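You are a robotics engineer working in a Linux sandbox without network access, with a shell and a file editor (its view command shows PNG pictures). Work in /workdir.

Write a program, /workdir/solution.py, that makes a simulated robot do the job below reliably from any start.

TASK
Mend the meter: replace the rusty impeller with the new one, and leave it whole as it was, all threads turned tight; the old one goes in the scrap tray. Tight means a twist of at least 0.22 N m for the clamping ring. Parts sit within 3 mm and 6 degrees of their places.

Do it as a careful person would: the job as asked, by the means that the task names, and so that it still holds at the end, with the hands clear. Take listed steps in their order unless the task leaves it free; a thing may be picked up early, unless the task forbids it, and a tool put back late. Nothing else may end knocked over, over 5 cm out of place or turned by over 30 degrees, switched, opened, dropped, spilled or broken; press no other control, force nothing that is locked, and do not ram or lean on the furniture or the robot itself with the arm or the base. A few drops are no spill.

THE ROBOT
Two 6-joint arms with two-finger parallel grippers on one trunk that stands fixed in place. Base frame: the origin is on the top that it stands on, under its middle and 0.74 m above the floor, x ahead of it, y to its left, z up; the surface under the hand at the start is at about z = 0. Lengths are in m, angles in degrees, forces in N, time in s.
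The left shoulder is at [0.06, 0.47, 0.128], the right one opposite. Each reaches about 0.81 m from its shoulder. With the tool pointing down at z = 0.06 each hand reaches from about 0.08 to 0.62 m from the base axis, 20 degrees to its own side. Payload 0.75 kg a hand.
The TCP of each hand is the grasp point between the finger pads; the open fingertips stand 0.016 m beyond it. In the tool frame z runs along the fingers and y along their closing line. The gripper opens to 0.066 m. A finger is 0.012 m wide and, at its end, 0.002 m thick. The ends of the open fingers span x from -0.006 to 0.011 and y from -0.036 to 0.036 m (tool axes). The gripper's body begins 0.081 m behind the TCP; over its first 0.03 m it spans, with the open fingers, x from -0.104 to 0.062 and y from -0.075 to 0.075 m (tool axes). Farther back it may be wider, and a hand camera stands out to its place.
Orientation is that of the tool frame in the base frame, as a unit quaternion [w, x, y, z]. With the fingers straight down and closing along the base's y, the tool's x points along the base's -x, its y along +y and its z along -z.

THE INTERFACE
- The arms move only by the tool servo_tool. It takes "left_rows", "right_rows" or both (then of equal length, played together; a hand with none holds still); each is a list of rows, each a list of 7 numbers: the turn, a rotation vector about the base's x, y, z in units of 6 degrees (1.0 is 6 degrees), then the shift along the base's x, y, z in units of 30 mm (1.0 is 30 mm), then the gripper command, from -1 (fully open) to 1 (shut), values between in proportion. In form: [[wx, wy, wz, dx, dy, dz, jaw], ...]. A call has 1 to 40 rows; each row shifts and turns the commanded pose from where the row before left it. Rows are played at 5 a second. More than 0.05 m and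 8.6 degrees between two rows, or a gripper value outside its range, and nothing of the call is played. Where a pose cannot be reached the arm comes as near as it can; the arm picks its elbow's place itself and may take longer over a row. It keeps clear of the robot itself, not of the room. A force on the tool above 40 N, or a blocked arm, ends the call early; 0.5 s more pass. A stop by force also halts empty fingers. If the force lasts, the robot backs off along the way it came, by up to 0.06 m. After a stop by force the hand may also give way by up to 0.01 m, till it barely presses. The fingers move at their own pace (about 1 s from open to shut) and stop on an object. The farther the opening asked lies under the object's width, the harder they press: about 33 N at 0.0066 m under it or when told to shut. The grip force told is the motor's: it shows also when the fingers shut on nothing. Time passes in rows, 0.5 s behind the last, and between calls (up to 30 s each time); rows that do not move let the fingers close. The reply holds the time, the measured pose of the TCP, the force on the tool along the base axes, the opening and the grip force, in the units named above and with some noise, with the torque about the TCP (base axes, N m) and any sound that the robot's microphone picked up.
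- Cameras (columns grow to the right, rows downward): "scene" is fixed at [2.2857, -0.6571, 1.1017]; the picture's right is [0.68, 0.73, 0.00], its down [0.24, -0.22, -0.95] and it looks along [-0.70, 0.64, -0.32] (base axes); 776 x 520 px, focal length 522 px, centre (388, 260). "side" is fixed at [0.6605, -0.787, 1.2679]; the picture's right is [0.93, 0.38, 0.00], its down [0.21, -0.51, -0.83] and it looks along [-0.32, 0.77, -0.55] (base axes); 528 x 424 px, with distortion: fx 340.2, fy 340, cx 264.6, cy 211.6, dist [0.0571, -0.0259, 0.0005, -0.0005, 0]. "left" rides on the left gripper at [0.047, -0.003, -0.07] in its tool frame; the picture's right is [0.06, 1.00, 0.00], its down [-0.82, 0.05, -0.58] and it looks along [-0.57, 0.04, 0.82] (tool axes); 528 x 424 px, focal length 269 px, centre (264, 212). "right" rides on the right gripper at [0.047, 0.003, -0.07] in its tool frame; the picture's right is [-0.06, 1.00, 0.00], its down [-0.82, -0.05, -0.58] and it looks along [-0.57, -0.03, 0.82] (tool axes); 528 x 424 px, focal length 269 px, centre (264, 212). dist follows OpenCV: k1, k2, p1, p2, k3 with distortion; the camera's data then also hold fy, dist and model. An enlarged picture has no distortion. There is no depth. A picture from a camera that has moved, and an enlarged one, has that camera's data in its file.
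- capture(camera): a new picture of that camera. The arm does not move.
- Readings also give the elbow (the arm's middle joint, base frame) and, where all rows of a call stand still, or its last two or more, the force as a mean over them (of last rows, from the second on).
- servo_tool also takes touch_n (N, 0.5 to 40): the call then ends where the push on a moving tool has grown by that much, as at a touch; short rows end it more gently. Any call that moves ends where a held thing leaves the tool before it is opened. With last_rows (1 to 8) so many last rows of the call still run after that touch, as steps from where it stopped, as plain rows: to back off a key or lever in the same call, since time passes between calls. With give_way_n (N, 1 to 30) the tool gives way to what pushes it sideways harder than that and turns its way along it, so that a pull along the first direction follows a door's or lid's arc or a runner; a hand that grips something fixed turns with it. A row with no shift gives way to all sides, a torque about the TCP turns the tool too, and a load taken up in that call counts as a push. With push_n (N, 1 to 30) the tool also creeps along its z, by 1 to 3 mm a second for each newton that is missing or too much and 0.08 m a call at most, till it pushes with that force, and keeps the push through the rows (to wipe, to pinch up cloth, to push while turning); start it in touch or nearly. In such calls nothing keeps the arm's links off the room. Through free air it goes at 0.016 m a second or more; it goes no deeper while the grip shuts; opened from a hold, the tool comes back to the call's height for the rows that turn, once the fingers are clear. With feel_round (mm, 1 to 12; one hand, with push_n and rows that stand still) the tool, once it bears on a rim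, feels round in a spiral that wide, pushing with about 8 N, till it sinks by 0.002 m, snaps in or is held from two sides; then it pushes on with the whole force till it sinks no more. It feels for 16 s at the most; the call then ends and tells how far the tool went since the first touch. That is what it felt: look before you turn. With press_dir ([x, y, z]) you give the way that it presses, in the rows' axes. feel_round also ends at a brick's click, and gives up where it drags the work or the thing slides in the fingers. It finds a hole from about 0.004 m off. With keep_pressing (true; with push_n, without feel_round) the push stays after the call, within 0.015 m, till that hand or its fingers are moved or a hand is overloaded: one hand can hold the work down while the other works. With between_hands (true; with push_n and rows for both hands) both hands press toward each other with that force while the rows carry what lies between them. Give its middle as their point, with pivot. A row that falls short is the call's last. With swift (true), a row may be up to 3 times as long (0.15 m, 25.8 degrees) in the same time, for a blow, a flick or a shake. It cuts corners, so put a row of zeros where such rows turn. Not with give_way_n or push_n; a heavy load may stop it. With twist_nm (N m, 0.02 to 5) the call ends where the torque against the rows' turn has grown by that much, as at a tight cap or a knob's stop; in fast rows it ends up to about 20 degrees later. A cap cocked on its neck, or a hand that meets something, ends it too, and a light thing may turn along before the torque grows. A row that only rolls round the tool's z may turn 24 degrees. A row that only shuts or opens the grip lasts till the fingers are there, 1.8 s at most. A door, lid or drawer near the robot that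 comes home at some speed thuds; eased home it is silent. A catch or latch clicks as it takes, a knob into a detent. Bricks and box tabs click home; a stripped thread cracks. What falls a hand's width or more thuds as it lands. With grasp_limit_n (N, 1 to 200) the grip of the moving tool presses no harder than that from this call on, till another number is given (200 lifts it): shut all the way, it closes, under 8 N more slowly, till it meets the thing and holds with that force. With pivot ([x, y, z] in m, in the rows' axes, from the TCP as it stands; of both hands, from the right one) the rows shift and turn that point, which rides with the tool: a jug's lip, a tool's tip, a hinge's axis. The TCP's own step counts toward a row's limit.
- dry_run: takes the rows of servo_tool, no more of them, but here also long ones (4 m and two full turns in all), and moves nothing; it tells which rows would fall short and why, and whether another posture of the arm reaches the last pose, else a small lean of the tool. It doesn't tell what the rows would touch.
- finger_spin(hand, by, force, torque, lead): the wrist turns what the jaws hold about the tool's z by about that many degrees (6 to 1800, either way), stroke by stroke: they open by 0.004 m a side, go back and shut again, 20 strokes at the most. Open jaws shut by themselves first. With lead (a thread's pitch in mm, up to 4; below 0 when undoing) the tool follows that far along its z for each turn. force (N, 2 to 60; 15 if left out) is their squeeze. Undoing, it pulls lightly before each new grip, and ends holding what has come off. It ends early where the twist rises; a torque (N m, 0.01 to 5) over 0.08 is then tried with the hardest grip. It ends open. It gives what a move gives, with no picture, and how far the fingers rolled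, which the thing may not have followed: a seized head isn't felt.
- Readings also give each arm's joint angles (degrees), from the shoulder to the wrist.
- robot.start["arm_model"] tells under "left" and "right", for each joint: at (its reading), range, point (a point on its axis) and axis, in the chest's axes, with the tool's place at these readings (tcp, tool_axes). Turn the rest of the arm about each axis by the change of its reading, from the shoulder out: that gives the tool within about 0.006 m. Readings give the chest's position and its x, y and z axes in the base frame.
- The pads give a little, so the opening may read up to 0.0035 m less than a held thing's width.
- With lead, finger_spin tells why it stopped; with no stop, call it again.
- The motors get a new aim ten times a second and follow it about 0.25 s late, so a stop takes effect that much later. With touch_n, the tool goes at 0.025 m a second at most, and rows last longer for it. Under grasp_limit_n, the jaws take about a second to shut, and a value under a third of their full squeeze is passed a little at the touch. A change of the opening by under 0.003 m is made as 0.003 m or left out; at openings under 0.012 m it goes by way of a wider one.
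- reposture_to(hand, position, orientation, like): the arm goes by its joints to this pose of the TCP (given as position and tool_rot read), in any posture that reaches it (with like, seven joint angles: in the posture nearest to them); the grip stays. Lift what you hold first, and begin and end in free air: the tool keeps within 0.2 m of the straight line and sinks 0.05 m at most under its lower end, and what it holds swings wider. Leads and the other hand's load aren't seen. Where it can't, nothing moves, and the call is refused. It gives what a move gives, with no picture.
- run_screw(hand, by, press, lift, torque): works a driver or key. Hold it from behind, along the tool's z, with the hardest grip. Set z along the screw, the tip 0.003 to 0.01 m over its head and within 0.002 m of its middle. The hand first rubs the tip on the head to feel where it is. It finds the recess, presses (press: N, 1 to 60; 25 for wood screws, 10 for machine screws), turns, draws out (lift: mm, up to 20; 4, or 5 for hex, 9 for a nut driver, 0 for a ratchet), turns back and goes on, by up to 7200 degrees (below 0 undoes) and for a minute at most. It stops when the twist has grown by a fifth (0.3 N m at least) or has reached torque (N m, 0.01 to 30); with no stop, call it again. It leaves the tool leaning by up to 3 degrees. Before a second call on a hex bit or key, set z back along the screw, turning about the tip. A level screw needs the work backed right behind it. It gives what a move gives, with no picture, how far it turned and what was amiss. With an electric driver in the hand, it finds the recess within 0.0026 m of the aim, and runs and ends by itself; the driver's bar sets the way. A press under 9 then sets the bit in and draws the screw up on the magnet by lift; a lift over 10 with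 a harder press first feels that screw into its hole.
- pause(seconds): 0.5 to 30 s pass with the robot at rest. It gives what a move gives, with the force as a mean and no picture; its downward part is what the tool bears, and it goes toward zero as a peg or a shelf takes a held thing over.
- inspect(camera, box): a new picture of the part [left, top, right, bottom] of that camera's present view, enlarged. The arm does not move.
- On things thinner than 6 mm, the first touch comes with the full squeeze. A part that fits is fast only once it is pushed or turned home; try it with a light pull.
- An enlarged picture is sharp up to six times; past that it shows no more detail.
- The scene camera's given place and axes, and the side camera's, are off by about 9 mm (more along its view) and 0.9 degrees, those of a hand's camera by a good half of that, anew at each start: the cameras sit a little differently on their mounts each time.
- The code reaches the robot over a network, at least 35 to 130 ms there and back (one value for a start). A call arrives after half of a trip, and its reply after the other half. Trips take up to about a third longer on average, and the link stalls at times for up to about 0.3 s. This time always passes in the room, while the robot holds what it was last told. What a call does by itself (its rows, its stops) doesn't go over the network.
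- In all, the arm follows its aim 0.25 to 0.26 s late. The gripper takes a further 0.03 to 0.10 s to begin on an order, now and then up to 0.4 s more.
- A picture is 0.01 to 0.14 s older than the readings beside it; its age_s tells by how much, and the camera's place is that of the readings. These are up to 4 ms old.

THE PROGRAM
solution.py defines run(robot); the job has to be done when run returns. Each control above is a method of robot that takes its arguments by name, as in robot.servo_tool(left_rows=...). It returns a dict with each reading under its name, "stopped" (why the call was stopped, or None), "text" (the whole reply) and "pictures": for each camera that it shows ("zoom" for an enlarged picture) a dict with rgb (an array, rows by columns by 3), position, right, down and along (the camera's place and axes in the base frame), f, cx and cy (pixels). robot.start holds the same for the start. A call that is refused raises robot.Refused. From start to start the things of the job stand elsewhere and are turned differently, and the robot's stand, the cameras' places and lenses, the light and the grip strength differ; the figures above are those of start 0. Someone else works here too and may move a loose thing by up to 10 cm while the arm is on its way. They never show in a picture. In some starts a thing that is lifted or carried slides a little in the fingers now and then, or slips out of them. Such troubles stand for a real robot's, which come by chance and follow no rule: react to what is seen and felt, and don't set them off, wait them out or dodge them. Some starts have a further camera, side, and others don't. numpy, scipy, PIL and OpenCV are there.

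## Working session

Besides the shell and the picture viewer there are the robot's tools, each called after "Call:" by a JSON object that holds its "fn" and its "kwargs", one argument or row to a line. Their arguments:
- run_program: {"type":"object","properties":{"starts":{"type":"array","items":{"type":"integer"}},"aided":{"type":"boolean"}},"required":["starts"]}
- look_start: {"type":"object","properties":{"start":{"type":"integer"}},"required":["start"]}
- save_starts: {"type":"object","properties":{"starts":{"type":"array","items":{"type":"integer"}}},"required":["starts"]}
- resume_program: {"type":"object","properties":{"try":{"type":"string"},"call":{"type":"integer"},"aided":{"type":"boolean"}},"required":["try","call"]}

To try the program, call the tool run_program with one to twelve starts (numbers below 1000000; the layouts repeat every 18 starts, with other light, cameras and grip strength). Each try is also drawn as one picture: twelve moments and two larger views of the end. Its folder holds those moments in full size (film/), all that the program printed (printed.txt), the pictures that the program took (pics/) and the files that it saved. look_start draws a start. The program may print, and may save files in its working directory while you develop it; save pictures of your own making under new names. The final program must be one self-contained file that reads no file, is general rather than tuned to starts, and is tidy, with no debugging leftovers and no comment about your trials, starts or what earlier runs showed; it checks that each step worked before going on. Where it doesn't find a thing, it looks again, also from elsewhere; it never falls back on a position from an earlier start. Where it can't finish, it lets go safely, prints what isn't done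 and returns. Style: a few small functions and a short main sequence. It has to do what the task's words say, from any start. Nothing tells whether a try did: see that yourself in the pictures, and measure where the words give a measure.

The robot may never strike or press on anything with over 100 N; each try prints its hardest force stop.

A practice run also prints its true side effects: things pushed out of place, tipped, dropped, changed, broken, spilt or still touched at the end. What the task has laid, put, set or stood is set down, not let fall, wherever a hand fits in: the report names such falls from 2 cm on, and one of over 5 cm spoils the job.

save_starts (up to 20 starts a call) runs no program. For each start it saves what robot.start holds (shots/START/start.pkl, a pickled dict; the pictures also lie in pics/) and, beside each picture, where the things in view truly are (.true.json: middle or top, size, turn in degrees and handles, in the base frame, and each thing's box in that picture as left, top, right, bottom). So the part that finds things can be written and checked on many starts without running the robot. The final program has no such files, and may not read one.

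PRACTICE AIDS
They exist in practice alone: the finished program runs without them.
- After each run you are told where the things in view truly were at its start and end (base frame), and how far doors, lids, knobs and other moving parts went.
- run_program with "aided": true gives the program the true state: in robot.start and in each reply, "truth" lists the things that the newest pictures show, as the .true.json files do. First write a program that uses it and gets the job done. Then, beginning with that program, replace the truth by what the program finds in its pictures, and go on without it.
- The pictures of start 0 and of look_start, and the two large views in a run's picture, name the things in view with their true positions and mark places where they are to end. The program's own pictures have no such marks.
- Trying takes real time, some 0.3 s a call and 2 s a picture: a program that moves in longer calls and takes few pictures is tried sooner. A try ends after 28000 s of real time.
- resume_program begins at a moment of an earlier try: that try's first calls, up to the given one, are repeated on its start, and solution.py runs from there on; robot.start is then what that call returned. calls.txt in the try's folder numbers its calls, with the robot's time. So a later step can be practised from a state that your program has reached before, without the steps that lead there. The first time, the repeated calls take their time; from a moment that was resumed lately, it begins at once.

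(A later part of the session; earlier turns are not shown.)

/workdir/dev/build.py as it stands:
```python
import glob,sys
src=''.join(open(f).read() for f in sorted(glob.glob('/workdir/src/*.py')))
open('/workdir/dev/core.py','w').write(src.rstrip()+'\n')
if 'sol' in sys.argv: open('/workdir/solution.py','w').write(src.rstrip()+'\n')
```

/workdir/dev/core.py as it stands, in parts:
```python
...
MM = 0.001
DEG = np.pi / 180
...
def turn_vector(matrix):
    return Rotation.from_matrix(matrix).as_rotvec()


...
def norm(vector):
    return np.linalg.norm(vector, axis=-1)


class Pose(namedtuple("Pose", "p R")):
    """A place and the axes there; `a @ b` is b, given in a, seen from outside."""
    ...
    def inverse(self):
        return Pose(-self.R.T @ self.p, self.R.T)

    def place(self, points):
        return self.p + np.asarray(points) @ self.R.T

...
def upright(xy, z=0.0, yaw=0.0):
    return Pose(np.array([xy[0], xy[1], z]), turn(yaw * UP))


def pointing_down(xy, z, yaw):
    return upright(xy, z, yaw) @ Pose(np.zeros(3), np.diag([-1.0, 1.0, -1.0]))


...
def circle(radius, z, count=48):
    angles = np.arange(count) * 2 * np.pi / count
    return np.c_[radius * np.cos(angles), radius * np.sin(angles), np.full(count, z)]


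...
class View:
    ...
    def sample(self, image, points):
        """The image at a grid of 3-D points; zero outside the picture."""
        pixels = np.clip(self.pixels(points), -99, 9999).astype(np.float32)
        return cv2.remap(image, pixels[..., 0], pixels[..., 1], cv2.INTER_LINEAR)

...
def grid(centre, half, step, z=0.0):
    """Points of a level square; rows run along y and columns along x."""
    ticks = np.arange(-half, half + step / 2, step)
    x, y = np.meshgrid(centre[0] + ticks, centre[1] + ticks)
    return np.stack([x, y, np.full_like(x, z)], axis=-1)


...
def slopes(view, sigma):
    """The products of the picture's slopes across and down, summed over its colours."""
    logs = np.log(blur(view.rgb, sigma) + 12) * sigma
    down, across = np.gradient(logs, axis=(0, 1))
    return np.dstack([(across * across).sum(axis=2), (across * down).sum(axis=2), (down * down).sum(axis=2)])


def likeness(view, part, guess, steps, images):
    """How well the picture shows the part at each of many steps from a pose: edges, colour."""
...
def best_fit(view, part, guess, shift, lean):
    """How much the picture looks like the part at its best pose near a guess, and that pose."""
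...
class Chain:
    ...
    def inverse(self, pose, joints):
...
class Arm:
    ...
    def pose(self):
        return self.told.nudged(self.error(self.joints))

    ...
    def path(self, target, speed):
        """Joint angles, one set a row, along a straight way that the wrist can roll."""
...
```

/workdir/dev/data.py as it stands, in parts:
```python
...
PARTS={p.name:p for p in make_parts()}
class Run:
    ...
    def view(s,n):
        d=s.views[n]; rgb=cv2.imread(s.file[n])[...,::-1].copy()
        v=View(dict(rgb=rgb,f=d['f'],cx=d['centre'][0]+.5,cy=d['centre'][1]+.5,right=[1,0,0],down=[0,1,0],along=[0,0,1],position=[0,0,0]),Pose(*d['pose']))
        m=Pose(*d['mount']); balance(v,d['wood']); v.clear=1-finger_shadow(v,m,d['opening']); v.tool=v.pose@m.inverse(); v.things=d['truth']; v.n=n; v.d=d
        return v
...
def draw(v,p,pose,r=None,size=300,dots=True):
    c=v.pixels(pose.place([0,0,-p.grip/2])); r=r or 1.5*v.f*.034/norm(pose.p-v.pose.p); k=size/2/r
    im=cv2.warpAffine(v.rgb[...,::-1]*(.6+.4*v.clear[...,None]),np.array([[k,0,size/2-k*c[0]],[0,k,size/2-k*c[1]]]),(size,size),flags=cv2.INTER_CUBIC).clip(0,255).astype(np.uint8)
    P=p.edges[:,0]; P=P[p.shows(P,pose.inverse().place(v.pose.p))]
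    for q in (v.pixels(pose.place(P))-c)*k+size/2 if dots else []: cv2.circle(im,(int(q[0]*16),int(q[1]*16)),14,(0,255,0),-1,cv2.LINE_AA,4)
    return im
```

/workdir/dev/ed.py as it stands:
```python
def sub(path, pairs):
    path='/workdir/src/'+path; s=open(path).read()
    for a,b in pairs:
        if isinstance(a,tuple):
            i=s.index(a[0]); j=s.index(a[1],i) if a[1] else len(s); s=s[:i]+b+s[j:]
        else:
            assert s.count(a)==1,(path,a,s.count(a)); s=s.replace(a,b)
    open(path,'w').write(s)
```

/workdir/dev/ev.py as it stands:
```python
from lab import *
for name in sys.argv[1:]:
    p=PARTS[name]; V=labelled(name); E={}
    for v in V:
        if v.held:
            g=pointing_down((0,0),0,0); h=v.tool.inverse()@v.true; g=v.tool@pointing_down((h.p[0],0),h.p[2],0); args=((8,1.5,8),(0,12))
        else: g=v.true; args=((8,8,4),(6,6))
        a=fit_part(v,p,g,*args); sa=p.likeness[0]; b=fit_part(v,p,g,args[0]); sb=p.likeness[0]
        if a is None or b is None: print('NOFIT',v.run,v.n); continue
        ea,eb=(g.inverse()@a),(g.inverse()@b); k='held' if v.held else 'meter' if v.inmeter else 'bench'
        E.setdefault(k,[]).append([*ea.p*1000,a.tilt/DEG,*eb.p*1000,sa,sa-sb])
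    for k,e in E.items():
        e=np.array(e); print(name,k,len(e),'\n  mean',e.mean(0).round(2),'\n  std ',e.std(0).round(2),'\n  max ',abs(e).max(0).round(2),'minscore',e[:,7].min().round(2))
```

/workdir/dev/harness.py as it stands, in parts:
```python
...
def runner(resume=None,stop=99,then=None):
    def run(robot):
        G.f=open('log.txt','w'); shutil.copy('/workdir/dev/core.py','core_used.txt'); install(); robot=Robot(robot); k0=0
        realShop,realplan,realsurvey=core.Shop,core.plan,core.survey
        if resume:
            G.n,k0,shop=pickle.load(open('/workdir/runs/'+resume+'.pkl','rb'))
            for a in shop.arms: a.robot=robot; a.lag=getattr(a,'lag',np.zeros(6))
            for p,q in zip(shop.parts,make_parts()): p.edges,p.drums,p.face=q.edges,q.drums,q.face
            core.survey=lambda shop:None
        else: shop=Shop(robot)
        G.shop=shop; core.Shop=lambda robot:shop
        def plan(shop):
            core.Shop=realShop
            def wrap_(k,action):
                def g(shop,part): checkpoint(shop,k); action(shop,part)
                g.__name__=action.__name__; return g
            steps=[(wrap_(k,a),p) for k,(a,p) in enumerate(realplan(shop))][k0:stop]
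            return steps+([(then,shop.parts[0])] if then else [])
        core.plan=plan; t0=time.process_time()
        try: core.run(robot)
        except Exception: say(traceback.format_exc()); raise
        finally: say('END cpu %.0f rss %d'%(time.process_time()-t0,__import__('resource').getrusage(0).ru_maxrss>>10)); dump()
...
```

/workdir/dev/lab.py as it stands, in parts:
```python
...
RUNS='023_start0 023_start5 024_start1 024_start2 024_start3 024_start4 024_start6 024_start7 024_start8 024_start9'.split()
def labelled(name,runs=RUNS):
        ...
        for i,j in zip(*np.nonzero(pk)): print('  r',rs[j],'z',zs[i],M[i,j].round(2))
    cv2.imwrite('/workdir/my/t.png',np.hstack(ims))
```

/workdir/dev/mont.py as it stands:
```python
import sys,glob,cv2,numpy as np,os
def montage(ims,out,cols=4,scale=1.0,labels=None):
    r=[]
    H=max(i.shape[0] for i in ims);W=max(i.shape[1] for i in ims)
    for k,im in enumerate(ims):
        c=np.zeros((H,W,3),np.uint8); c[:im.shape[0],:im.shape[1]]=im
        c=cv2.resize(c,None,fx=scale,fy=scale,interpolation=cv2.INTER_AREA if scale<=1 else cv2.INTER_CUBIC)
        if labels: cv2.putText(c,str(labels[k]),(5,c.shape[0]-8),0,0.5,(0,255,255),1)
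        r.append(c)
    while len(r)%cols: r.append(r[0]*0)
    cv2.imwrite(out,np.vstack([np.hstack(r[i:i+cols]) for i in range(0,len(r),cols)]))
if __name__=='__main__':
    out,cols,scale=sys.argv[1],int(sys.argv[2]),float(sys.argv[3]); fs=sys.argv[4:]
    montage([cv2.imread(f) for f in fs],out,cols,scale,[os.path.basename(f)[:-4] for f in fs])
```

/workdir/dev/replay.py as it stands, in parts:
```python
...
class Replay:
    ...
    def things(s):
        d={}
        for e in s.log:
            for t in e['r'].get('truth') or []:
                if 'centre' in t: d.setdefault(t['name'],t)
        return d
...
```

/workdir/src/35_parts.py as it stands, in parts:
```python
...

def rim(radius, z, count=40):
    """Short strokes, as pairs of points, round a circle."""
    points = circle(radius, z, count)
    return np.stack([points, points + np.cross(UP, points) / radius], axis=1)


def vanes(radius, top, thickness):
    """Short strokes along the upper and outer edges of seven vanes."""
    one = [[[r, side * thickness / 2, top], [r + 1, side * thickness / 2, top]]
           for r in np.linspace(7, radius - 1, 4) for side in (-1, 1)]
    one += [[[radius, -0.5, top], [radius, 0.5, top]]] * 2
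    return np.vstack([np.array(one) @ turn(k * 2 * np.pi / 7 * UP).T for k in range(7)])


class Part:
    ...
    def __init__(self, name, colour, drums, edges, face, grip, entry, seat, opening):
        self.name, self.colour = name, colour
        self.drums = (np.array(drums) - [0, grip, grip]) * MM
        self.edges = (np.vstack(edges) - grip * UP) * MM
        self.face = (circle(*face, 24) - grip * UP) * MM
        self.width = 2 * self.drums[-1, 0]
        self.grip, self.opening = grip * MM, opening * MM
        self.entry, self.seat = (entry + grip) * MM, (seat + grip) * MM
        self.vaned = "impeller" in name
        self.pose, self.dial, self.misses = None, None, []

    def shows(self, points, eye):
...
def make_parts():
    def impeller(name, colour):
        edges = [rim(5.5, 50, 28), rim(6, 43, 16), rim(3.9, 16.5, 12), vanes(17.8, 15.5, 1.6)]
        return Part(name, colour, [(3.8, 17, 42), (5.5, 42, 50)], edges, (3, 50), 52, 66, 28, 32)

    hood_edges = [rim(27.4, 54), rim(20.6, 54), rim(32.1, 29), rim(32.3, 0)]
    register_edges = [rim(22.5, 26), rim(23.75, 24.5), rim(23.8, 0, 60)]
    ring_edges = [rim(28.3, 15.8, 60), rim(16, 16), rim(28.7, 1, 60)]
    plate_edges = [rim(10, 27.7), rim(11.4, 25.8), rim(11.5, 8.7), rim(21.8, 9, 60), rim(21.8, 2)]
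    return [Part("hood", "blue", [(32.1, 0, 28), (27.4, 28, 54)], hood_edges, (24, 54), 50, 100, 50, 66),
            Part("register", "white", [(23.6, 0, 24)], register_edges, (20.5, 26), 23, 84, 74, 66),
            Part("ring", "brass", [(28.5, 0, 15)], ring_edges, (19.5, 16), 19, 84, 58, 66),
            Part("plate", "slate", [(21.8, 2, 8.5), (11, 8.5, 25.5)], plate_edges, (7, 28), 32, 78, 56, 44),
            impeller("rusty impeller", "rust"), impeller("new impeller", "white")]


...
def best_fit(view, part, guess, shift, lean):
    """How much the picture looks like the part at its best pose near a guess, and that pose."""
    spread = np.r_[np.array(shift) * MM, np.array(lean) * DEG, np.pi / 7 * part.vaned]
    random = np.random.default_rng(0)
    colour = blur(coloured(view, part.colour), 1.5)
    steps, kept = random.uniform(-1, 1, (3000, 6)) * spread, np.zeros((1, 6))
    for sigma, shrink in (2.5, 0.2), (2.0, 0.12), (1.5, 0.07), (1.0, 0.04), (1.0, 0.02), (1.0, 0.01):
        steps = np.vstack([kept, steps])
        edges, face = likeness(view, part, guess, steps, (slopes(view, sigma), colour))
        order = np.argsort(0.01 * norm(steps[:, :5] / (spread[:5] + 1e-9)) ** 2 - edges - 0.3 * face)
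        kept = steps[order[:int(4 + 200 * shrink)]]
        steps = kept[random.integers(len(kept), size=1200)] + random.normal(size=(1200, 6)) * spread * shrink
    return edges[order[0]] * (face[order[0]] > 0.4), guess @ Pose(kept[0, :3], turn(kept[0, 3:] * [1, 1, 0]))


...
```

```bash
cd /workdir; grep -v "glide\|look " runs/029_start7/log.txt | cut -c1-170
```

```text
 297    0.0  CKPT 7 297
 297    0.0  refit ring
 297    0.0   pick right ring ([247.8  -3.3  77. ] y90 t0.0)
 297    0.0    make_way right
 297    0.0    take_hold right ring ([0. 0. 0.] y-150 t0.0)
 298  438.1       set_opening r 0.066 p[247.6  -4.4 125.1] wr7 F[ 1.8  2.6 -4.3] T0.08 w65.9
 302  442.8     FIT ring pic 302 [0.45] step [-0.  -0.8  0.   0.   0.   0. ] err [ 0.1 -2.8  0. ] tilt 0.0/0 yaw -145/31.0
 307  447.7     FIT ring pic 307 [0.43] step [ 0.1 -0.5  0.   0.   0.   0. ] err [ 0.2 -3.3  0. ] tilt 0.0/0 yaw -145/31.0
 312  454.5       set_opening r 0 p[ 362.8 -179.5   19.1] wr22 F[ 0.1 -1.4  3.2] T0.08 w56.6
 314  457.2   put right ring ([247.8  -3.3  77. ] y90 t0.0)
 314  457.2    lower right ([247.8  -3.3  82. ] y8 t0.0)
 317  463.1     FIT ring pic 317 [0.32 0.36] step [-2.1 -0.7 -4.5  0.   0.   0. ] err [ 1.3 -3.7 -2.8] tilt 0.5/3 yaw -142/-176.0
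 321  467.8     FIT ring pic 321 [0.33 0.37] step [ 0.1 -0.1  0.1  0.   0.   0. ] err [ 1.2 -4.4 -1.9] tilt 0.2/3 yaw -142/-176.0
 326  474.8       push r 3 5 p[249.3  -1.8  88.4] wr150 F[-0.5  0.8  5.4] T-0.03 w56.6
 327  488.5      !! stopped in row 1 (right hand): it sank and bears again, or is held from two sides; the commanded pose is now the measured one | heard None
 327  488.5       push r 5 1 feel_round p[251.7   0.2  79.9] wr150 F[-0.6 -1.1 -1.2] T0.05 w56.6
 328  490.2       push r 3 5 p[251.7   0.4  79.8] wr150 F[1.5 2.7 5.8] T0.03 w56.6
 328  490.2    screw_on right ring
 329  493.7      !! stopped in row 9 (right hand): the torque grew by the amount asked; the commanded pose is now the measured one | heard None
 329  493.7       roll r -5.239 0.08727 twist_nm p[253.5  -3.2  79.8] wr110 F[ 0.2 -0.9 -1.5] T-0.11 w56.6
 330  494.6       roll r -0.02618 p[253.5  -3.2  79.8] wr109 F[ 0.  -1.4  0.4] T0.09 w56.6
 331  495.4       roll r -0.02618 p[253.5  -3.3  79.7] wr108 F[2.9 5.5 1.9] T0.19 w56.6
 332  496.2       roll r -0.02618 p[253.7  -3.5  79.7] wr106 F[ 0.2 -0.4 -0.2] T0.08 w56.6
 333  497.1       roll r -0.02618 p[253.7  -3.5  79.6] wr105 F[2.9 5.6 3.6] T0.24 w56.6
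 334  498.0       roll r -0.02618 p[253.7  -3.6  79.6] wr103 F[-0.2 -0.5  0. ] T0.11 w56.6
 335  498.8       roll r -0.02618 p[253.9  -3.6  79.6] wr102 F[2.8 5.6 2.4] T0.16 w56.6
 336  499.6       roll r -0.02618 p[253.8  -3.8  79.6] wr100 F[-0.2  0.1 -0.2] T0.08 w56.6
 337  500.4       roll r -0.02618 p[253.7  -4.   79.7] wr98 F[-1.6 -5.5 -1.4] T0.05 w56.6
 338  501.3       roll r -0.02618 p[253.6  -4.2  79.8] wr97 F[-0.2 -0.3  1.3] T0.21 w56.6
 339  502.1       roll r -0.02618 p[253.5  -4.5  79.9] wr95 F[-3.  -6.5 -1.4] T0.09 w56.6
 341  516.7       roll r -4.285 0.08727 twist_nm p[252.4  -1.5  82.7] wr-150 F[0.2 1.3 2.7] T0.13 w56.6
 342  517.7     let_go right
 343  518.9        set_opening r 0.066 p[253.8  -1.5  91. ] wr-150 F[ 0.2 -0.6 -4.2] T0.06 w65.9
 345  521.0     take_hold right ring ([0. 0. 0.] y128 t0.0) 0.1257
 345  521.0        set_opening r 0.066 p[254.8  -3.6 125.7] wr-150 F[ 6.7 14.   2.3] T0.07 w65.9
 349  532.0        ** TILTED plate [0.247, 0.0, 0.072] 15
 349  532.0        ** TILTED ring [0.25, 0.0, 0.071] 14
 354  538.9        set_opening r 0 p[248.8  -3.8  79.6] wr150 F[-0.2 -2.3  3.2] T0.01 w55.8
 356  558.3       roll r -5.241 0.08727 twist_nm p[246.1  -3.2  71.2] wr-150 F[ 3.2  9.7 -0.4] T0.13 w55.4
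 356  558.3     let_go right
 357  560.4        set_opening r 0.066 p[246.5  -3.1  71.2] wr-150 F[1.1 1.7 0.7] T0.07 w65.9
 359  562.5     take_hold right ring ([0. 0. 0.] y128 t0.0) 0.11
 359  562.5        set_opening r 0.066 p[247.2  -5.3 105.9] wr-150 F[ 6.2 12.6 -0.1] T0.08 w65.9
 369  580.7        set_opening r 0 p[247.5  -3.   78.8] wr150 F[-0.6 -2.2  4. ] T0.1 w56.9
 371  594.1       roll r -5.236 0.08727 twist_nm p[247.2  -1.1  75.4] wr-150 F[ 5.  10.7  5. ] T0.16 w56.6
 371  594.1     let_go right
 372  595.8        set_opening r 0.066 p[247.4  -1.2  75.5] wr-150 F[ 0.8 -0.5 -0.6] T0.06 w65.9
 374  598.0     take_hold right ring ([0. 0. 0.] y128 t0.0) 0.11
 374  598.0        set_opening r 0.066 p[248.1  -3.  110. ] wr-150 F[ 6.6 14.   0.1] T0.1 w65.9
 383  615.6        set_opening r 0 p[247.   -3.8  76.8] wr150 F[2.  0.6 1.2] T0.06 w56.6
 385  632.2       roll r -5.239 0.08727 twist_nm p[247.2  -3.1  75.3] wr-150 F[ 4.8 11.2  4.5] T0.12 w56.6
 385  632.2     let_go right
 386  633.9        set_opening r 0.066 p[248.   -2.9  75.3] wr-150 F[1.4 1.4 0.5] T0.07 w65.9
 388  636.0     take_hold right ring ([0. 0. 0.] y128 t0.0) 0.1108
 388  636.0        set_opening r 0.066 p[248.1  -2.6 110.8] wr-150 F[ 3.9  9.  -0.9] T-0.11 w65.9
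 397  653.1        set_opening r 0 p[247.9  -3.5  77.6] wr150 F[-1.5  0.1  4.5] T-0.13 w56.9
 399  669.2       roll r -5.241 0.08727 twist_nm p[247.4  -1.3  74.5] wr-149 F[0.3 3.5 1.3] T0.14 w56.6
 399  669.2     let_go right
 400  670.4        set_opening r 0.066 p[248.3  -3.2  73.8] wr-150 F[0.6 5.2 1.5] T0.02 w65.9
 402  672.5     take_hold right ring ([0. 0. 0.] y128 t0.0) 0.11
 402  672.5        set_opening r 0.066 p[247.9  -3.2 108.6] wr-150 F[ 5.2 13.5 -0.1] T0.0 w65.9
 411  689.9        set_opening r 0 p[247.8  -2.9  75.7] wr149 F[-2.3 -4.5  0.8] T-0.08 w57.3
 412  700.5      !! stopped in row 35 (right hand): the torque grew by the amount asked; the commanded pose is now the measured one | heard None
 412  700.5       roll r -5.227 0.08727 twist_nm p[246.   -3.2  74.1] wr-19 F[-0.3  0.2 -0.3] T-0.41 w57.3
 413  701.3       roll r -0.02618 p[246.   -3.2  74.1] wr-19 F[1.6 1.1 0.3] T0.27 w57.3
 414  702.1       roll r -0.02618 p[246.   -3.2  74.1] wr-20 F[1.7 3.8 0.3] T0.37 w57.3
 415  703.0       roll r -0.02618 p[246.   -3.1  74.1] wr-22 F[ 2.2  2.8 -0.3] T0.41 w57.3
 416  703.8       roll r -0.02618 p[246.   -3.1  74.1] wr-23 F[1.5 2.2 0.1] T0.44 w57.3
 417  704.6       roll r -0.02618 p[245.9  -3.1  74.1] wr-25 F[ 1.6  2.1 -0.2] T0.47 w57.3
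 418  705.4       roll r -0.02618 p[245.9  -3.2  74.1] wr-26 F[-0.1 -0.7  0.7] T0.49 w57.3
 419  706.4       roll r -0.02618 p[245.9  -3.1  74. ] wr-28 F[2.2 4.1 1.3] T0.5 w57.3
 420  707.2       roll r -0.02618 p[245.9  -3.2  74.1] wr-29 F[-0.4 -3.1 -0.2] T0.51 w57.3
 421  708.0       roll r -0.02618 p[245.9  -3.1  74.1] wr-30 F[ 1.9  2.3 -0.3] T0.55 w57.3
 421  708.0    let_go right 0.045
 422  709.2       set_opening r 0.066 p[246.2  -3.3  74.1] wr-31 F[1.3 2.8 0. ] T0.09 w65.9
 424  711.5    confirm right ring ([247.8  -3.3  77. ] y90 t0.0)
 425  711.5     FIT ring pic 425 [0.45 0.47] step [-0.2  0.1 -0.3  0.   0.   0. ] err [ 2.6 -3.2 -0.3] tilt 0.0/0 yaw 90/-51.0
 425  711.5  CKPT 8 425
 425  711.5  refit register
 425  711.5   pick right register ([247.8  -3.3  97. ] y90 t0.0)
 425  711.5    make_way right
 425  711.5    take_hold right register ([0. 0. 0.] y-30 t0.0)
 425  711.5       set_opening r 0.066 p[246.2  -4.4 118.7] wr-32 F[ 4.3 13.8 -0.6] T-0.1 w65.9
 430  717.9     FIT register pic 430 [0.7] step [ 0.4 -0.   0.   0.   0.  -1. ] err [ 2.3 -2.3  0. ] tilt 0.0/0 yaw 90/92.0
 435  723.1     FIT register pic 435 [0.65] step [-0.2 -0.   0.   0.   0.   0. ] err [ 2.1 -2.3  0. ] tilt 0.0/0 yaw 90/92.0
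 440  729.5       set_opening r 0 p[ 249.  -195.9   21.3] wr4 F[ 0.2 -0.1  3. ] T0.01 w46.4
 442  732.2   put right register ([247.8  -3.3  97. ] y90 t0.0)
 442  732.2    lower right ([247.8  -3.3  97. ] y90 t0.0)
 445  735.1     FIT register pic 445 [0.58 0.6 ] step [ 0.  -0.1  0.6  0.   0.  30.5] err [ 2.7 -3.8 -0.8] tilt 0.1/0 yaw 89/91.0
 449  739.7     FIT register pic 449 [0.62 0.63] step [ 0.1  0.  -0.1  0.1  0.  31. ] err [ 2.8 -3.2 -0.8] tilt 0.1/0 yaw 91/92.0
 453  745.6       push r 3 5 p[247.6  -3.9  94.8] wr-9 F[0.5 2.9 4.4] T0.06 w46.4
 453  745.6    let_go right 0.045
 454  747.4       set_opening r 0.066 p[247.9  -4.   94.6] wr-9 F[0.6 1.9 0.4] T0.03 w65.9
 456  749.7    confirm right register ([247.8  -3.3  97. ] y90 t0.0)
 457  749.7     FIT register pic 457 [0.67 0.68] step [ 0.  -0.8  0.5  0.   0.   0. ] err [ 3.  -4.2  0.5] tilt 0.0/0 yaw 90/91.0
 457  749.7  CKPT 9 457
 457  749.7  refit hood
 457  749.7   pick right hood ([247.8  -3.3 100. ] y90 t0.0)
 457  749.7    make_way right
 457  749.7    take_hold right hood ([0. 0. 0.] y-30 t0.0)
 457  749.7       set_opening r 0.066 p[247.7  -3.2 140.4] wr-10 F[ 1.   0.5 -4.6] T-0.04 w65.9
 461  754.3     FIT hood pic 461 [0.73] step [ -3.6 -29.5   0.    0.    0.    0. ] err [ 2.4 16.5  0. ] tilt 0.0/0 yaw 90/89.0
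 465  758.9     NOFIT hood pic 465 [0.] step ([380.4 -96.5  50. ] y90 t0.0) TRUE [0.374, -0.146, 0.027] tilt 0
 465  758.9     XX Mishap the hood is not where it was
 465  758.9   PRINT Trying again: the hood is not where it was
 465  758.9   recover hood
 465  758.9      set_opening r 0.066 p[382.1 -96.8  81.6] wr11 F[0.1 1.5 3.6] T0.0 w65.9
 467  762.0    sweep right 0.2
 473  772.5       roll r -1.047 p[381.9 -94.8 191.1] wr91 F[10.9 12.5  3.7] T0.13 w65.9
 475  774.8       roll r -1.047 p[381.3 -95.5 190.7] wr31 F[ 4.1  5.5 -0.8] T0.1 w65.9
 477  777.3       roll r -1.047 p[385.1 -98.4 190.9] wr-29 F[ 4.6  3.6 -0.2] T0.09 w65.9
 479  779.6       roll r -1.047 p[ 384.4 -100.1  195.1] wr-89 F[ 0.2 -1.  -2.2] T0.07 w65.9
 481  782.0       roll r -1.047 p[383.  -99.2 200.2] wr-149 F[ -8.8 -10.3  -4.3] T0.05 w65.9
 482  782.0    NOFIT hood pic 472 [0. 0.] step ([247.8  -3.3 100. ] y90 t0.0) TRUE [0.374, -0.146, 0.027] tilt 0
 482  782.0    NOFIT hood pic 474 [0. 0.] step ([247.8  -3.3 100. ] y90 t0.0) TRUE [0.374, -0.146, 0.027] tilt 0
 482  782.0    NOFIT hood pic 476 [0. 0.] step ([247.8  -3.3 100. ] y90 t0.0) TRUE [0.374, -0.146, 0.027] tilt 0
 482  782.0    NOFIT hood pic 478 [0. 0.] step ([247.8  -3.3 100. ] y90 t0.0) TRUE [0.374, -0.146, 0.027] tilt 0
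 482  782.0    NOFIT hood pic 480 [0. 0.] step ([247.8  -3.3 100. ] y90 t0.0) TRUE [0.374, -0.146, 0.027] tilt 0
 482  782.0    NOFIT hood pic 482 [0. 0.] step ([247.8  -3.3 100. ] y90 t0.0) TRUE [0.374, -0.146, 0.027] tilt 0
 482  782.0    choose_sighting hood
 482  782.0   pick right hood ([247.8  -3.3 100. ] y90 t0.0)
 482  782.0    make_way right
 482  782.0    take_hold right hood ([0. 0. 0.] y-30 t0.0)
 482  782.0       set_opening r 0.066 p[383.  -99.2 200.2] wr-149 F[ -8.8 -10.3  -4.3] T0.05 w65.9
 485  792.7     FIT hood pic 485 [0.73] step [-0.3  2.6  0.   0.   0.   0. ] err [ 0.7 -4.4  0. ] tilt 0.0/0 yaw 90/87.0
 490  798.1     FIT hood pic 490 [0.75] step [0.4 0.2 0.  0.  0.  0. ] err [ 1.1 -4.3  0. ] tilt 0.0/0 yaw 90/87.0
 495  804.1       set_opening r 0 p[ 375.  -151.3   49.2] wr15 F[-6.5 -4.8  2.6] T-0.08 w54.6
 497  807.0   put right hood ([247.8  -3.3 100. ] y90 t0.0)
 497  807.0    lower right ([247.8  -3.3 100. ] y90 t0.0)
 500  809.8     FIT hood pic 500 [0.69 0.72] step [-0.4 -0.5 -0.6  0.   0.   0. ] err [ 2.2 -3.9 -0.5] tilt 0.7/1 yaw 60/87.0
 504  814.3     FIT hood pic 504 [0.73 0.75] step [ 0.1 -0.  -0.   0.   0.   0. ] err [ 2.7 -3.6 -0.6] tilt 0.5/0 yaw 60/88.0
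 513  825.7       push r 3 5 p[247.1  -3.  100.5] wr-8 F[-1.7  0.6  5.7] T-0.12 w54.2
 513  825.7    snap_on right
 514  828.0       push r 15 p[247.3  -2.8 100.1] wr-8 F[-0.4  0.7 15.8] T-0.08 w54.2
 515  830.2      !! None | heard snap
 515  830.2       push r 21 p[247.2  -3.3  98.9] wr-8 F[-1.9 -4.6 23.2] T-0.16 w54.2
 516  832.4       push r 1 p[247.1  -3.2  98.9] wr-8 F[-3.1 -6.1  5.8] T-0.11 w54.2
 516  832.4    let_go right 0.045
 517  834.0       set_opening r 0.066 p[247.6  -3.4  99. ] wr-8 F[ 0.3 -0.2 -0.4] T0.03 w65.9
 519  836.5    confirm right hood ([247.8  -3.3 100. ] y90 t0.0)
 520  836.5     FIT hood pic 520 [0.69 0.69] step [ 0.3 -1.  -0.1  0.   0.   0. ] err [ 2.7 -3.8 -0.1] tilt 0.0/0 yaw 90/89.0
 520  836.5  PRINT The meter is mended.
 520  836.5  make_way
 524  844.9  END cpu 22 rss 308
```

```bash
cd /workdir; sed -n '/ 307  /,/ 330  /p' runs/029_start7/log.txt | cut -c1-150; sed -n '/ 341  /,/ 345  /p' runs/029_start7/log.txt | cut -c1-150; cd dev; cat > fv2.py <<'EOF'
from data import *
R=Run(sys.argv[1]); ims=[]
for n in map(int,sys.argv[2:]):
    v=R.view(n); fs=[f for f in R.fits if f['n']==n and f['result']]
    if fs:
        f=fs[-1]; r=Pose(*f['result']); im=draw(v,PARTS[f['part']],r,size=500,r=1.25*v.f*.034/norm(r.p-v.pose.p))
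    else: im=cv2.resize(v.rgb[:,52:476,::-1],(500,500))
    cv2.putText(im,str(n),(4,14),0,.5,(255,255,255),1); ims.append(im)
while len(ims)%3: ims.append(ims[0]*0)
cv2.imwrite('/workdir/my/t.png',np.vstack([np.hstack(ims[i:i+3]) for i in range(0,len(ims),3)]))
EOF
python3 fv2.py 029_start7 317 321 349
```

```text
 307  447.7       look 307 [ 0.3  0.7 -0.  -0.2  0.2 -0. ] 
 307  447.7     FIT ring pic 307 [0.43] step [ 0.1 -0.5  0.   0.   0.   0. ] err [ 0.2 -3.3  0. ] tilt 0.0/0 yaw -145/31.0
 308  449.5       glide r miss [-1.1 -0.3  0.5 -0.4  0.4 -0.3] p[ 362.1 -180.6   34.4] wr21 F[0.4 1.1 4. ] T-0.12 w65.9
 309  450.7       glide r miss [ 0.3 -0.3 -0.7 -0.  -0.1 -0.3] p[ 363.5 -180.5   25.8] wr21 F[0.4 1.  3.5] T-0.14 w65.9
 310  451.8       glide r miss [ 0.8 -0.3 -0.7  0.  -0.2  0.4] p[ 364.  -180.5   22. ] wr22 F[-0.8 -2.1  3.6] T-0.13 w65.9
 311  452.8       glide r miss [-0.4  0.6  1.1 -0.  -0.1  0.4] p[ 362.8 -179.7   20.1] wr22 F[ 0.2 -0.3  2.9] T0.09 w65.9
 312  454.5       set_opening r 0 p[ 362.8 -179.5   19.1] wr22 F[ 0.1 -1.4  3.2] T0.08 w56.6
 313  455.8      glide r miss [ 0.6  1.7  0.6  0.4 -0.  -0.1] p[ 363.5 -177.7   39.7] wr22 F[ 0.3 -0.4 -6.8] T0.03 w56.6
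 314  457.2      glide r miss [-0.9 -0.6 -0.2  0.2 -0.2  0.1] p[ 361.9 -180.   130.8] wr22 F[ 0.5  1.4 -6. ] T0.03 w56.6
 314  457.2   put right ring ([247.8  -3.3  77. ] y90 t0.0)
 314  457.2    lower right ([247.8  -3.3  82. ] y8 t0.0)
 315  462.2       glide r miss [-0.3 -1.2 -2.7 -1.1  0.1 -0.4] p[247.1  -4.8 128.3] wr150 F[-3.7 -8.1 -1.3] T-0.09 w56.6
 316  463.1       glide r miss [ 0.7 -0.8 -1.8 -0.5 -0.  -0. ] p[248.1  -4.4 129.3] wr150 F[ 5.2 14.1  1.3] T-0.01 w56.6
 317  463.1       look 317 [-0.2 -0.4 -0.1  0.  -0.   0.1] 
 317  463.1     FIT ring pic 317 [0.32 0.36] step [-2.1 -0.7 -4.5  0.   0.   0. ] err [ 1.3 -3.7 -2.8] tilt 0.5/3 yaw -142/-176.0
 318  465.4       glide r miss [0.3 0.1 1.8 0.2 0.2 0.1] p[249.7  -2.9 123.1] wr150 F[-1.2  1.   2.6] T-0.1 w56.6
 319  466.6       glide r miss [ 0.4 -0.3  0.4  0.2  0.3  0. ] p[249.8  -3.3 117.8] wr150 F[0.1 0.4 2.9] T0.02 w56.6
 320  467.8       glide r miss [0.1 0.6 0.1 0.2 0.2 0.2] p[249.5  -2.4 113.6] wr150 F[1.8 0.2 2.6] T0.13 w56.6
 321  467.8       look 321 [-0.5  0.3 -0.1 -0.  -0.   0.1] 
 321  467.8     FIT ring pic 321 [0.33 0.37] step [ 0.1 -0.1  0.1  0.   0.   0. ] err [ 1.2 -4.4 -1.9] tilt 0.2/3 yaw -142/-176.0
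 322  469.9       glide r miss [-0.6  0.4 -0.4  0.   0.2  0.2] p[248.2  -1.9 105.2] wr150 F[1.3 0.3 1.8] T0.09 w56.6
 323  470.9       glide r miss [-1.  -0.8 -1.3  0.   0.2  0.1] p[247.8  -3.1  96.3] wr150 F[0.1 2.2 2.8] T0.09 w56.6
 324  471.9       glide r miss [ 0.2 -0.1  0.9  0.2  0.1 -0.2] p[249.   -2.4  92.9] wr150 F[-0.2 -1.8  1.9] T0.08 w56.6
 325  473.1       glide r miss [ 0.5  0.4  2.2  0.3  0.2 -0.3] p[249.3  -1.9  88.7] wr150 F[-0.6  1.4  5.3] T-0.09 w56.6
 326  474.8       push r 3 5 p[249.3  -1.8  88.4] wr150 F[-0.5  0.8  5.4] T-0.03 w56.6
 327  488.5      !! stopped in row 1 (right hand): it sank and bears again, or is held from two sides; the commanded pose is now the measured one | he
 327  488.5       push r 5 1 feel_round p[251.7   0.2  79.9] wr150 F[-0.6 -1.1 -1.2] T0.05 w56.6
 328  490.2       push r 3 5 p[251.7   0.4  79.8] wr150 F[1.5 2.7 5.8] T0.03 w56.6
 328  490.2    screw_on right ring
 329  493.7      !! stopped in row 9 (right hand): the torque grew by the amount asked; the commanded pose is now the measured one | heard None
 329  493.7       roll r -5.239 0.08727 twist_nm p[253.5  -3.2  79.8] wr110 F[ 0.2 -0.9 -1.5] T-0.11 w56.6
 330  494.6       roll r -0.02618 p[253.5  -3.2  79.8] wr109 F[ 0.  -1.4  0.4] T0.09 w56.6
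 341  516.7       roll r -4.285 0.08727 twist_nm p[252.4  -1.5  82.7] wr-150 F[0.2 1.3 2.7] T0.13 w56.6
 342  517.7       glide r miss [ 0.6 -0.7 -7.  -0.5 -0.  -0.6] p[253.   -2.2  87.7] wr-150 F[-0.3  1.9 -5.9] T0.05 w56.6
 342  517.7     let_go right
 343  518.9        set_opening r 0.066 p[253.8  -1.5  91. ] wr-150 F[ 0.2 -0.6 -4.2] T0.06 w65.9
 344  520.1        glide r miss [ 0.1  1.1 -2.2 -0.2  0.1 -0. ] p[254.   -0.4 108.8] wr-150 F[ 1.4  0.9 -4. ] T0.04 w65.9
 345  521.0        glide r miss [ 1.  -2.1 -0.3 -0.2  0.4 -0.1] p[254.8  -3.6 125.7] wr-150 F[ 6.7 14.   2.3] T0.07 w65.9
```

View /workdir/my/t.png

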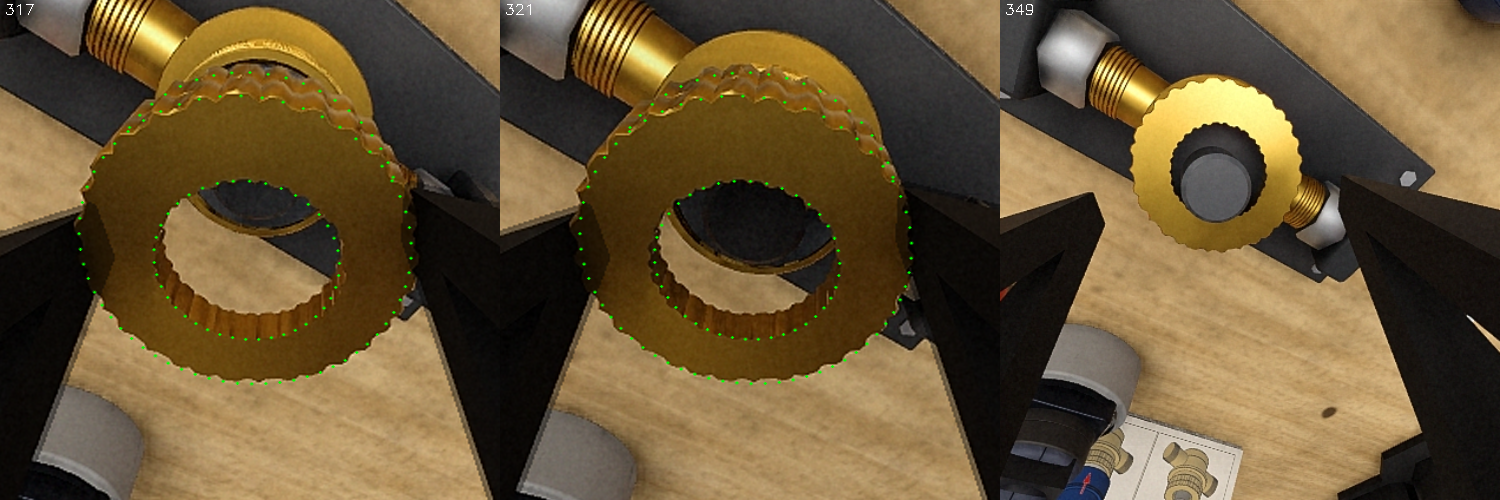

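```bash
cd /workdir/dev; cat > /tmp/t.py <<'EOF'
from data import *
R=Run('029_start7'); p=PARTS['ring']
for n in 317,321:
    v=R.view(n); g=v.tool@pointing_down((0,0),0,0); t=v.things['ring']
    for sh,le in ((8,1.5,8),(0,0)),((8,1.5,8),(0,16)),((8,2,8),(6,12)):
        s,r=best_fit(v,p,g,sh,le); e=g.inverse()@r
        print(n,round(s,3),(e.p*1000).round(1),(turn_vector(e.R)/DEG).round(1),'err',((r.place([0,0,.008-.019])-t['centre'])*1000).round(1),round(r.tilt/DEG,1),t['tilt'])
ims=[]
for run,n in ('024_start4',302),('024_start9',300),('024_start4',321),('024_start1',148):
    R=Run(run); v=R.view(n); r=Pose(*[f for f in R.fits if f['n']==n][-1]['result'])
    P=r.place(grid((0,0),.032,.00016,-.003)); im=v.sample(v.rgb,P)[...,::-1].copy()
    for rad in 16,28.3: cv2.circle(im,(200,200),int(rad/.16),(0,255,0),1)
    ims.append(im)
    for rad in 15.5,16,16.5,27.5,28,28.5:
        F=abs(np.fft.rfft(v.sample(v.light,r.place(circle(rad*MM,-.003,720))[None])[0])); print(rad,F[12:80].argmax()+12,F[12:80].max().round(1),end=' | ')
    print()
cv2.imwrite('/workdir/my/t.png',np.hstack(ims))
EOF
PYTHONPATH=. python3 /tmp/t.py
```

```text
Traceback (most recent call last):
  File "/tmp/t.py", line 1, in <module>
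    from data import *
  File "/workdir/dev/data.py", line 2, in <module>
    from core import *
  File "/workdir/dev/core.py", line 11, in <module>
    import cv2
ModuleNotFoundError: No module named 'cv2'
```

View /workdir/my/t.png

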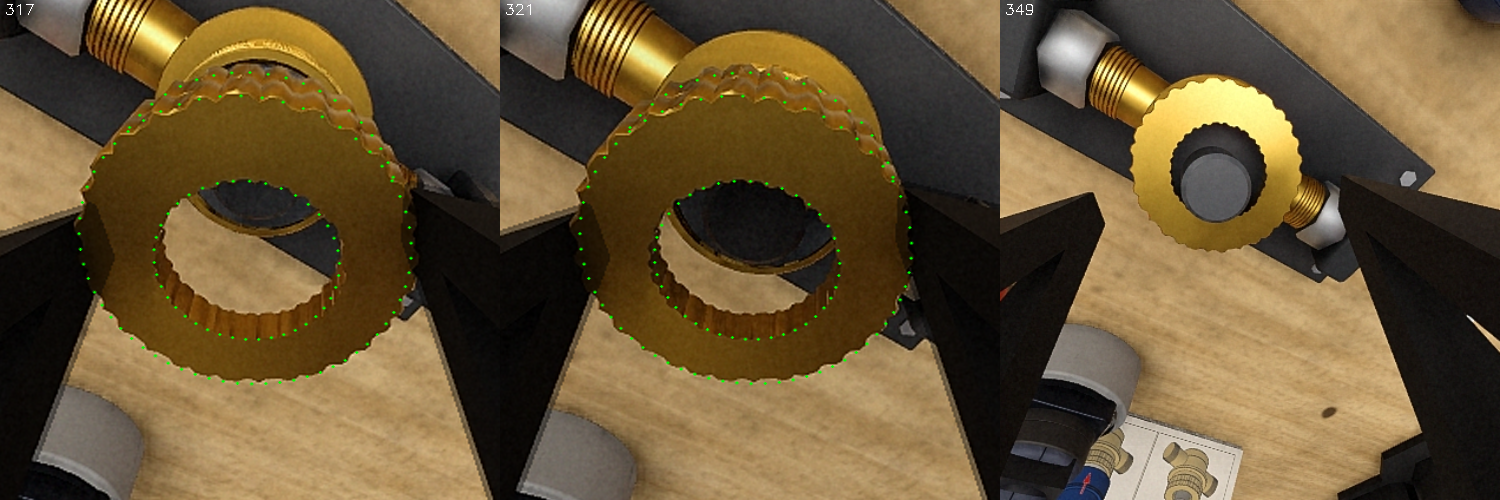

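```bash
cd /workdir/dev; cp /tmp/t.py t.py; python3 t.py
```

```text
317 0.314 [ 1.4 -0.8 -4.6] [0. 0. 0.] err [ 1.3 -3.7 -2.8] 0.5 3
317 0.36 [ 0.6  0.7 -2.4] [ 0.   4.1 -0. ] err [ 3.5 -3.9 -0.6] 3.7 3
317 0.36 [ 0.6  0.7 -2.4] [-0.  4.  0.] err [ 3.4 -3.9 -0.6] 3.5 3
321 0.319 [ 0.2  0.5 -3.1] [0. 0. 0.] err [ 2.3 -3.9 -0.5] 0.2 3
321 0.372 [ 0.9  0.2 -2.6] [-0.   4.1  0. ] err [ 2.3 -3.5 -0. ] 4.0 3
321 0.372 [ 0.9  0.1 -2.7] [ 0.2  4.  -0. ] err [ 2.2 -3.5 -0.2] 3.9 3
15.5 30 37.5 | 16 30 32.6 | 16.5 30 16.5 | 27.5 30 25.7 | 28 30 45.5 | 28.5 30 45.7 | 
15.5 30 38.6 | 16 30 34.3 | 16.5 30 17.0 | 27.5 30 31.8 | 28 30 56.3 | 28.5 30 49.4 | 
15.5 30 59.3 | 16 31 39.7 | 16.5 31 21.0 | 27.5 25 27.0 | 28 30 54.4 | 28.5 14 63.4 | 
15.5 30 12.6 | 16 30 18.8 | 16.5 30 11.1 | 27.5 30 11.4 | 28 30 41.4 | 28.5 30 68.2 | 
```

View /workdir/my/t.png

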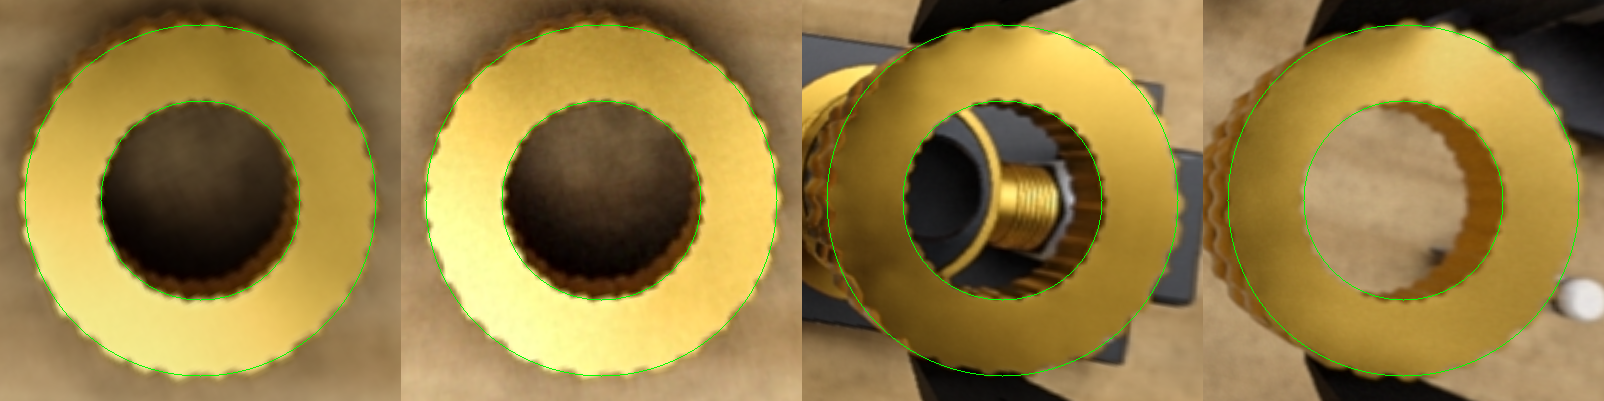

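```bash
cd /workdir/dev; cat > t.py <<'EOF'
from lab import *
p=PARTS['ring']; V=labelled('ring',RUNS[:7]); print(len(V))
def fluted(r,z,a,ph=0,count=120):
    def at(t): return np.c_[np.cos(t),np.sin(t),0*t]*(r+a*np.cos(30*t+ph))[:,None]+z*UP
    t=np.arange(count)*2*np.pi/count; return np.stack([at(t),at(t+.005)],1)
def score(v,e,spins):
    p.edges=(e-19*UP)*MM; st=np.zeros((len(spins),6)); st[:,5]=spins
    return likeness(v,p,v.true,st,v.im)[0]
sp=np.arange(24)*.5*DEG
for v in V:
    v.im=(slopes(v,1.),v.light); s=score(v,fluted(28.3,16,.45),sp); v.true=v.true@upright((0,0),yaw=sp[s.argmax()])
for name,z,rs,As in ('out',15.8,[28,28.2,28.4,28.6],[0,.3,.45,.6]),('in',16,[15.6,15.8,16,16.2],[-.3,0,.2,.3,.4]),('low',1,[28.2,28.5,28.8],[-.45,0,.3,.45,.6]),('low',0,[28.2,28.5,28.8],[0,.45]):
    print(name,As)
    for r in rs: print(r,np.round([np.mean([score(v,fluted(r,z,a),[0])[0] for v in V]) for a in As],3))
EOF
python3 t.py
```

```text
54
out [0, 0.3, 0.45, 0.6]
28 [0.375 0.456 0.455 0.426]
28.2 [0.385 0.458 0.453 0.424]
28.4 [0.388 0.451 0.442 0.41 ]
28.6 [0.38  0.43  0.417 0.385]
in [-0.3, 0, 0.2, 0.3, 0.4]
15.6 [0.224 0.444 0.488 0.437 0.381]
15.8 [0.231 0.461 0.513 0.461 0.403]
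16 [0.235 0.468 0.521 0.468 0.41 ]
16.2 [0.236 0.461 0.509 0.457 0.399]
low [-0.45, 0, 0.3, 0.45, 0.6]Traceback (most recent call last):
  File "/workdir/dev/t.py", line 14, in <module>
    for r in rs: print(r,np.round([np.mean([score(v,fluted(r,z,a),[0])[0] for v in V]) for a in As],3))
                                            ~~~~~^^^^^^^^^^^^^^^^^^^^^
  File "/workdir/dev/t.py", line 8, in score
    return likeness(v,p,v.true,st,v.im)[0]
           ~~~~~~~~^^^^^^^^^^^^^^^^^^^^
  File "/workdir/dev/core.py", line 463, in likeness
    xx, xy, yy = np.moveaxis(view.sample(images[0], starts), -1, 0)
                             ~~~~~~~~~~~^^^^^^^^^^^^^^^^^^^
  File "/workdir/dev/core.py", line 127, in sample
    return cv2.remap(image, pixels[..., 0], pixels[..., 1], cv2.INTER_LINEAR)
           ~~~~~~~~~^^^^^^^^^^^^^^^^^^^^^^^^^^^^^^^^^^^^^^^^^^^^^^^^^^^^^^^^^
cv2.error: OpenCV(4.12.0) /io/opencv/modules/imgproc/src/imgwarp.cpp:1703: error: (-215:Assertion failed) !_map1.empty() in function 'remap'
```

```bash
cd /workdir; cat > /tmp/e.py <<'EOF'
import sys; sys.path.insert(0,'/workdir/dev')
from ed import sub
sub('35_parts.py',[
(("def rim(","def vanes("),'''def rim(radius, z, count=40, flutes=0.0):
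    """Short strokes, as pairs of points, round a circle that may have 30 flutes of some depth."""
    angles = np.arange(count)[:, None] * 2 * np.pi / count + [0, 0.01]
    radii = radius + flutes * np.cos(30 * angles)
    return np.dstack([radii * np.cos(angles), radii * np.sin(angles), np.full_like(radii, z)])


'''),
("[rim(28.3, 15.8, 60), rim(16, 16), rim(28.7, 1, 60)]","[rim(28.2, 15.8, 120, 0.35), rim(16, 16, 120, 0.2), rim(28.7, 1, 60)]"),
("""        self.vaned = "impeller" in name
""","""        self.vaned = "impeller" in name
        self.period = 2 * np.pi / 7 if self.vaned else 2 * np.pi / 30 * (name == "ring")
"""),
("np.pi / 7 * part.vaned]","part.period / 2]"),
])
EOF
python3 /tmp/e.py; python3 dev/build.py; cd dev; sed -i 's/a=fit_part(v,p,g,\*args); sa=p.likeness\[0\]; b=fit_part(v,p,g,args\[0\]); sb=p.likeness\[0\]/sa,a=best_fit(v,p,g,*args); sb,b=best_fit(v,p,g,args[0],(0,0))/' ev.py; sed -i "s/p.edges,p.drums,p.face=q.edges,q.drums,q.face/p.edges,p.drums,p.face,p.period=q.edges,q.drums,q.face,q.period/" harness.py; (time python3 ev.py ring > /tmp/a.txt & python3 ev.py register > /tmp/b.txt; wait); cat /tmp/a.txt /tmp/b.txt; head -8 /tmp/t.py > t.py; sed -i '/^ims/,$d' t.py; python3 t.py
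```

```text
ring held 38 
  mean [ 0.16 -0.05 -0.25  0.58  0.16 -0.05 -0.25  0.49  0.  ] 
  std  [0.33 0.12 0.53 0.42 0.32 0.12 0.5  0.05 0.  ] 
  max  [0.99 0.24 1.47 1.57 1.01 0.27 1.38 0.56 0.01] minscore 0.39
ring bench 30 
  mean [-0.06 -0.   -0.09  0.91 -0.06 -0.01 -0.09  0.56  0.  ] 
  std  [0.15 0.15 0.6  0.42 0.15 0.15 0.55 0.06 0.  ] 
  max  [0.47 0.39 1.47 2.43 0.37 0.34 1.17 0.63 0.01] minscore 0.43
ring meter 9 
  mean [ 0.13 -0.09 -0.12  0.83  0.09 -0.04 -0.18  0.54  0.  ] 
  std  [0.19 0.09 0.67 0.37 0.18 0.1  0.51 0.05 0.  ] 
  max  [0.4  0.25 1.06 1.57 0.47 0.23 0.83 0.6  0.01] minscore 0.48
register held 38 
  mean [ 0.06  0.01 -0.13  0.51  0.04  0.   -0.04  0.58  0.  ] 
  std  [0.21 0.15 0.48 0.33 0.2  0.17 0.46 0.03 0.01] 
  max  [0.55 0.4  1.1  1.3  0.45 0.44 1.07 0.65 0.02] minscore 0.51
register bench 28 
  mean [0.03 0.12 1.2  0.81 0.   0.14 1.2  0.67 0.  ] 
  std  [0.38 0.23 0.3  0.62 0.27 0.17 0.33 0.02 0.  ] 
  max  [1.16 0.48 1.89 3.12 0.48 0.47 1.71 0.71 0.01] minscore 0.63
register meter 9 
  mean [-0.01  0.11  0.61  0.78  0.07  0.08  0.68  0.66  0.  ] 
  std  [0.18 0.18 0.25 0.62 0.17 0.11 0.27 0.01 0.  ] 
  max  [0.35 0.55 0.87 2.2  0.34 0.26 0.97 0.68 0.01] minscore 0.64
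317 0.363 [ 0.5 -0.3 -3.4] [0. 0. 0.] err [ 2.4 -3.5 -1.6] 0.5 3
317 0.399 [ 1.  -0.2 -3.3] [ 0.   2.8 -0. ] err [ 2.4 -3.5 -1.5] 2.4 3
317 0.396 [ 1.1 -0.3 -3.4] [-0.2  2.7 -0. ] err [ 2.2 -3.5 -1.6] 2.3 3
321 0.398 [ 0.6 -0.1 -3.5] [0. 0. 0.] err [ 1.7 -3.6 -0.9] 0.2 3
321 0.438 [ 0.7 -0.  -2.7] [-0.   3.1 -0. ] err [ 2.1 -3.4 -0.1] 3.0 3
321 0.438 [ 0.8 -0.1 -2.8] [ 0.3  3.1 -0. ] err [ 2.1 -3.5 -0.2] 3.0 3
real	2m14.701s
user	1m56.633s
sys	0m18.110s
```

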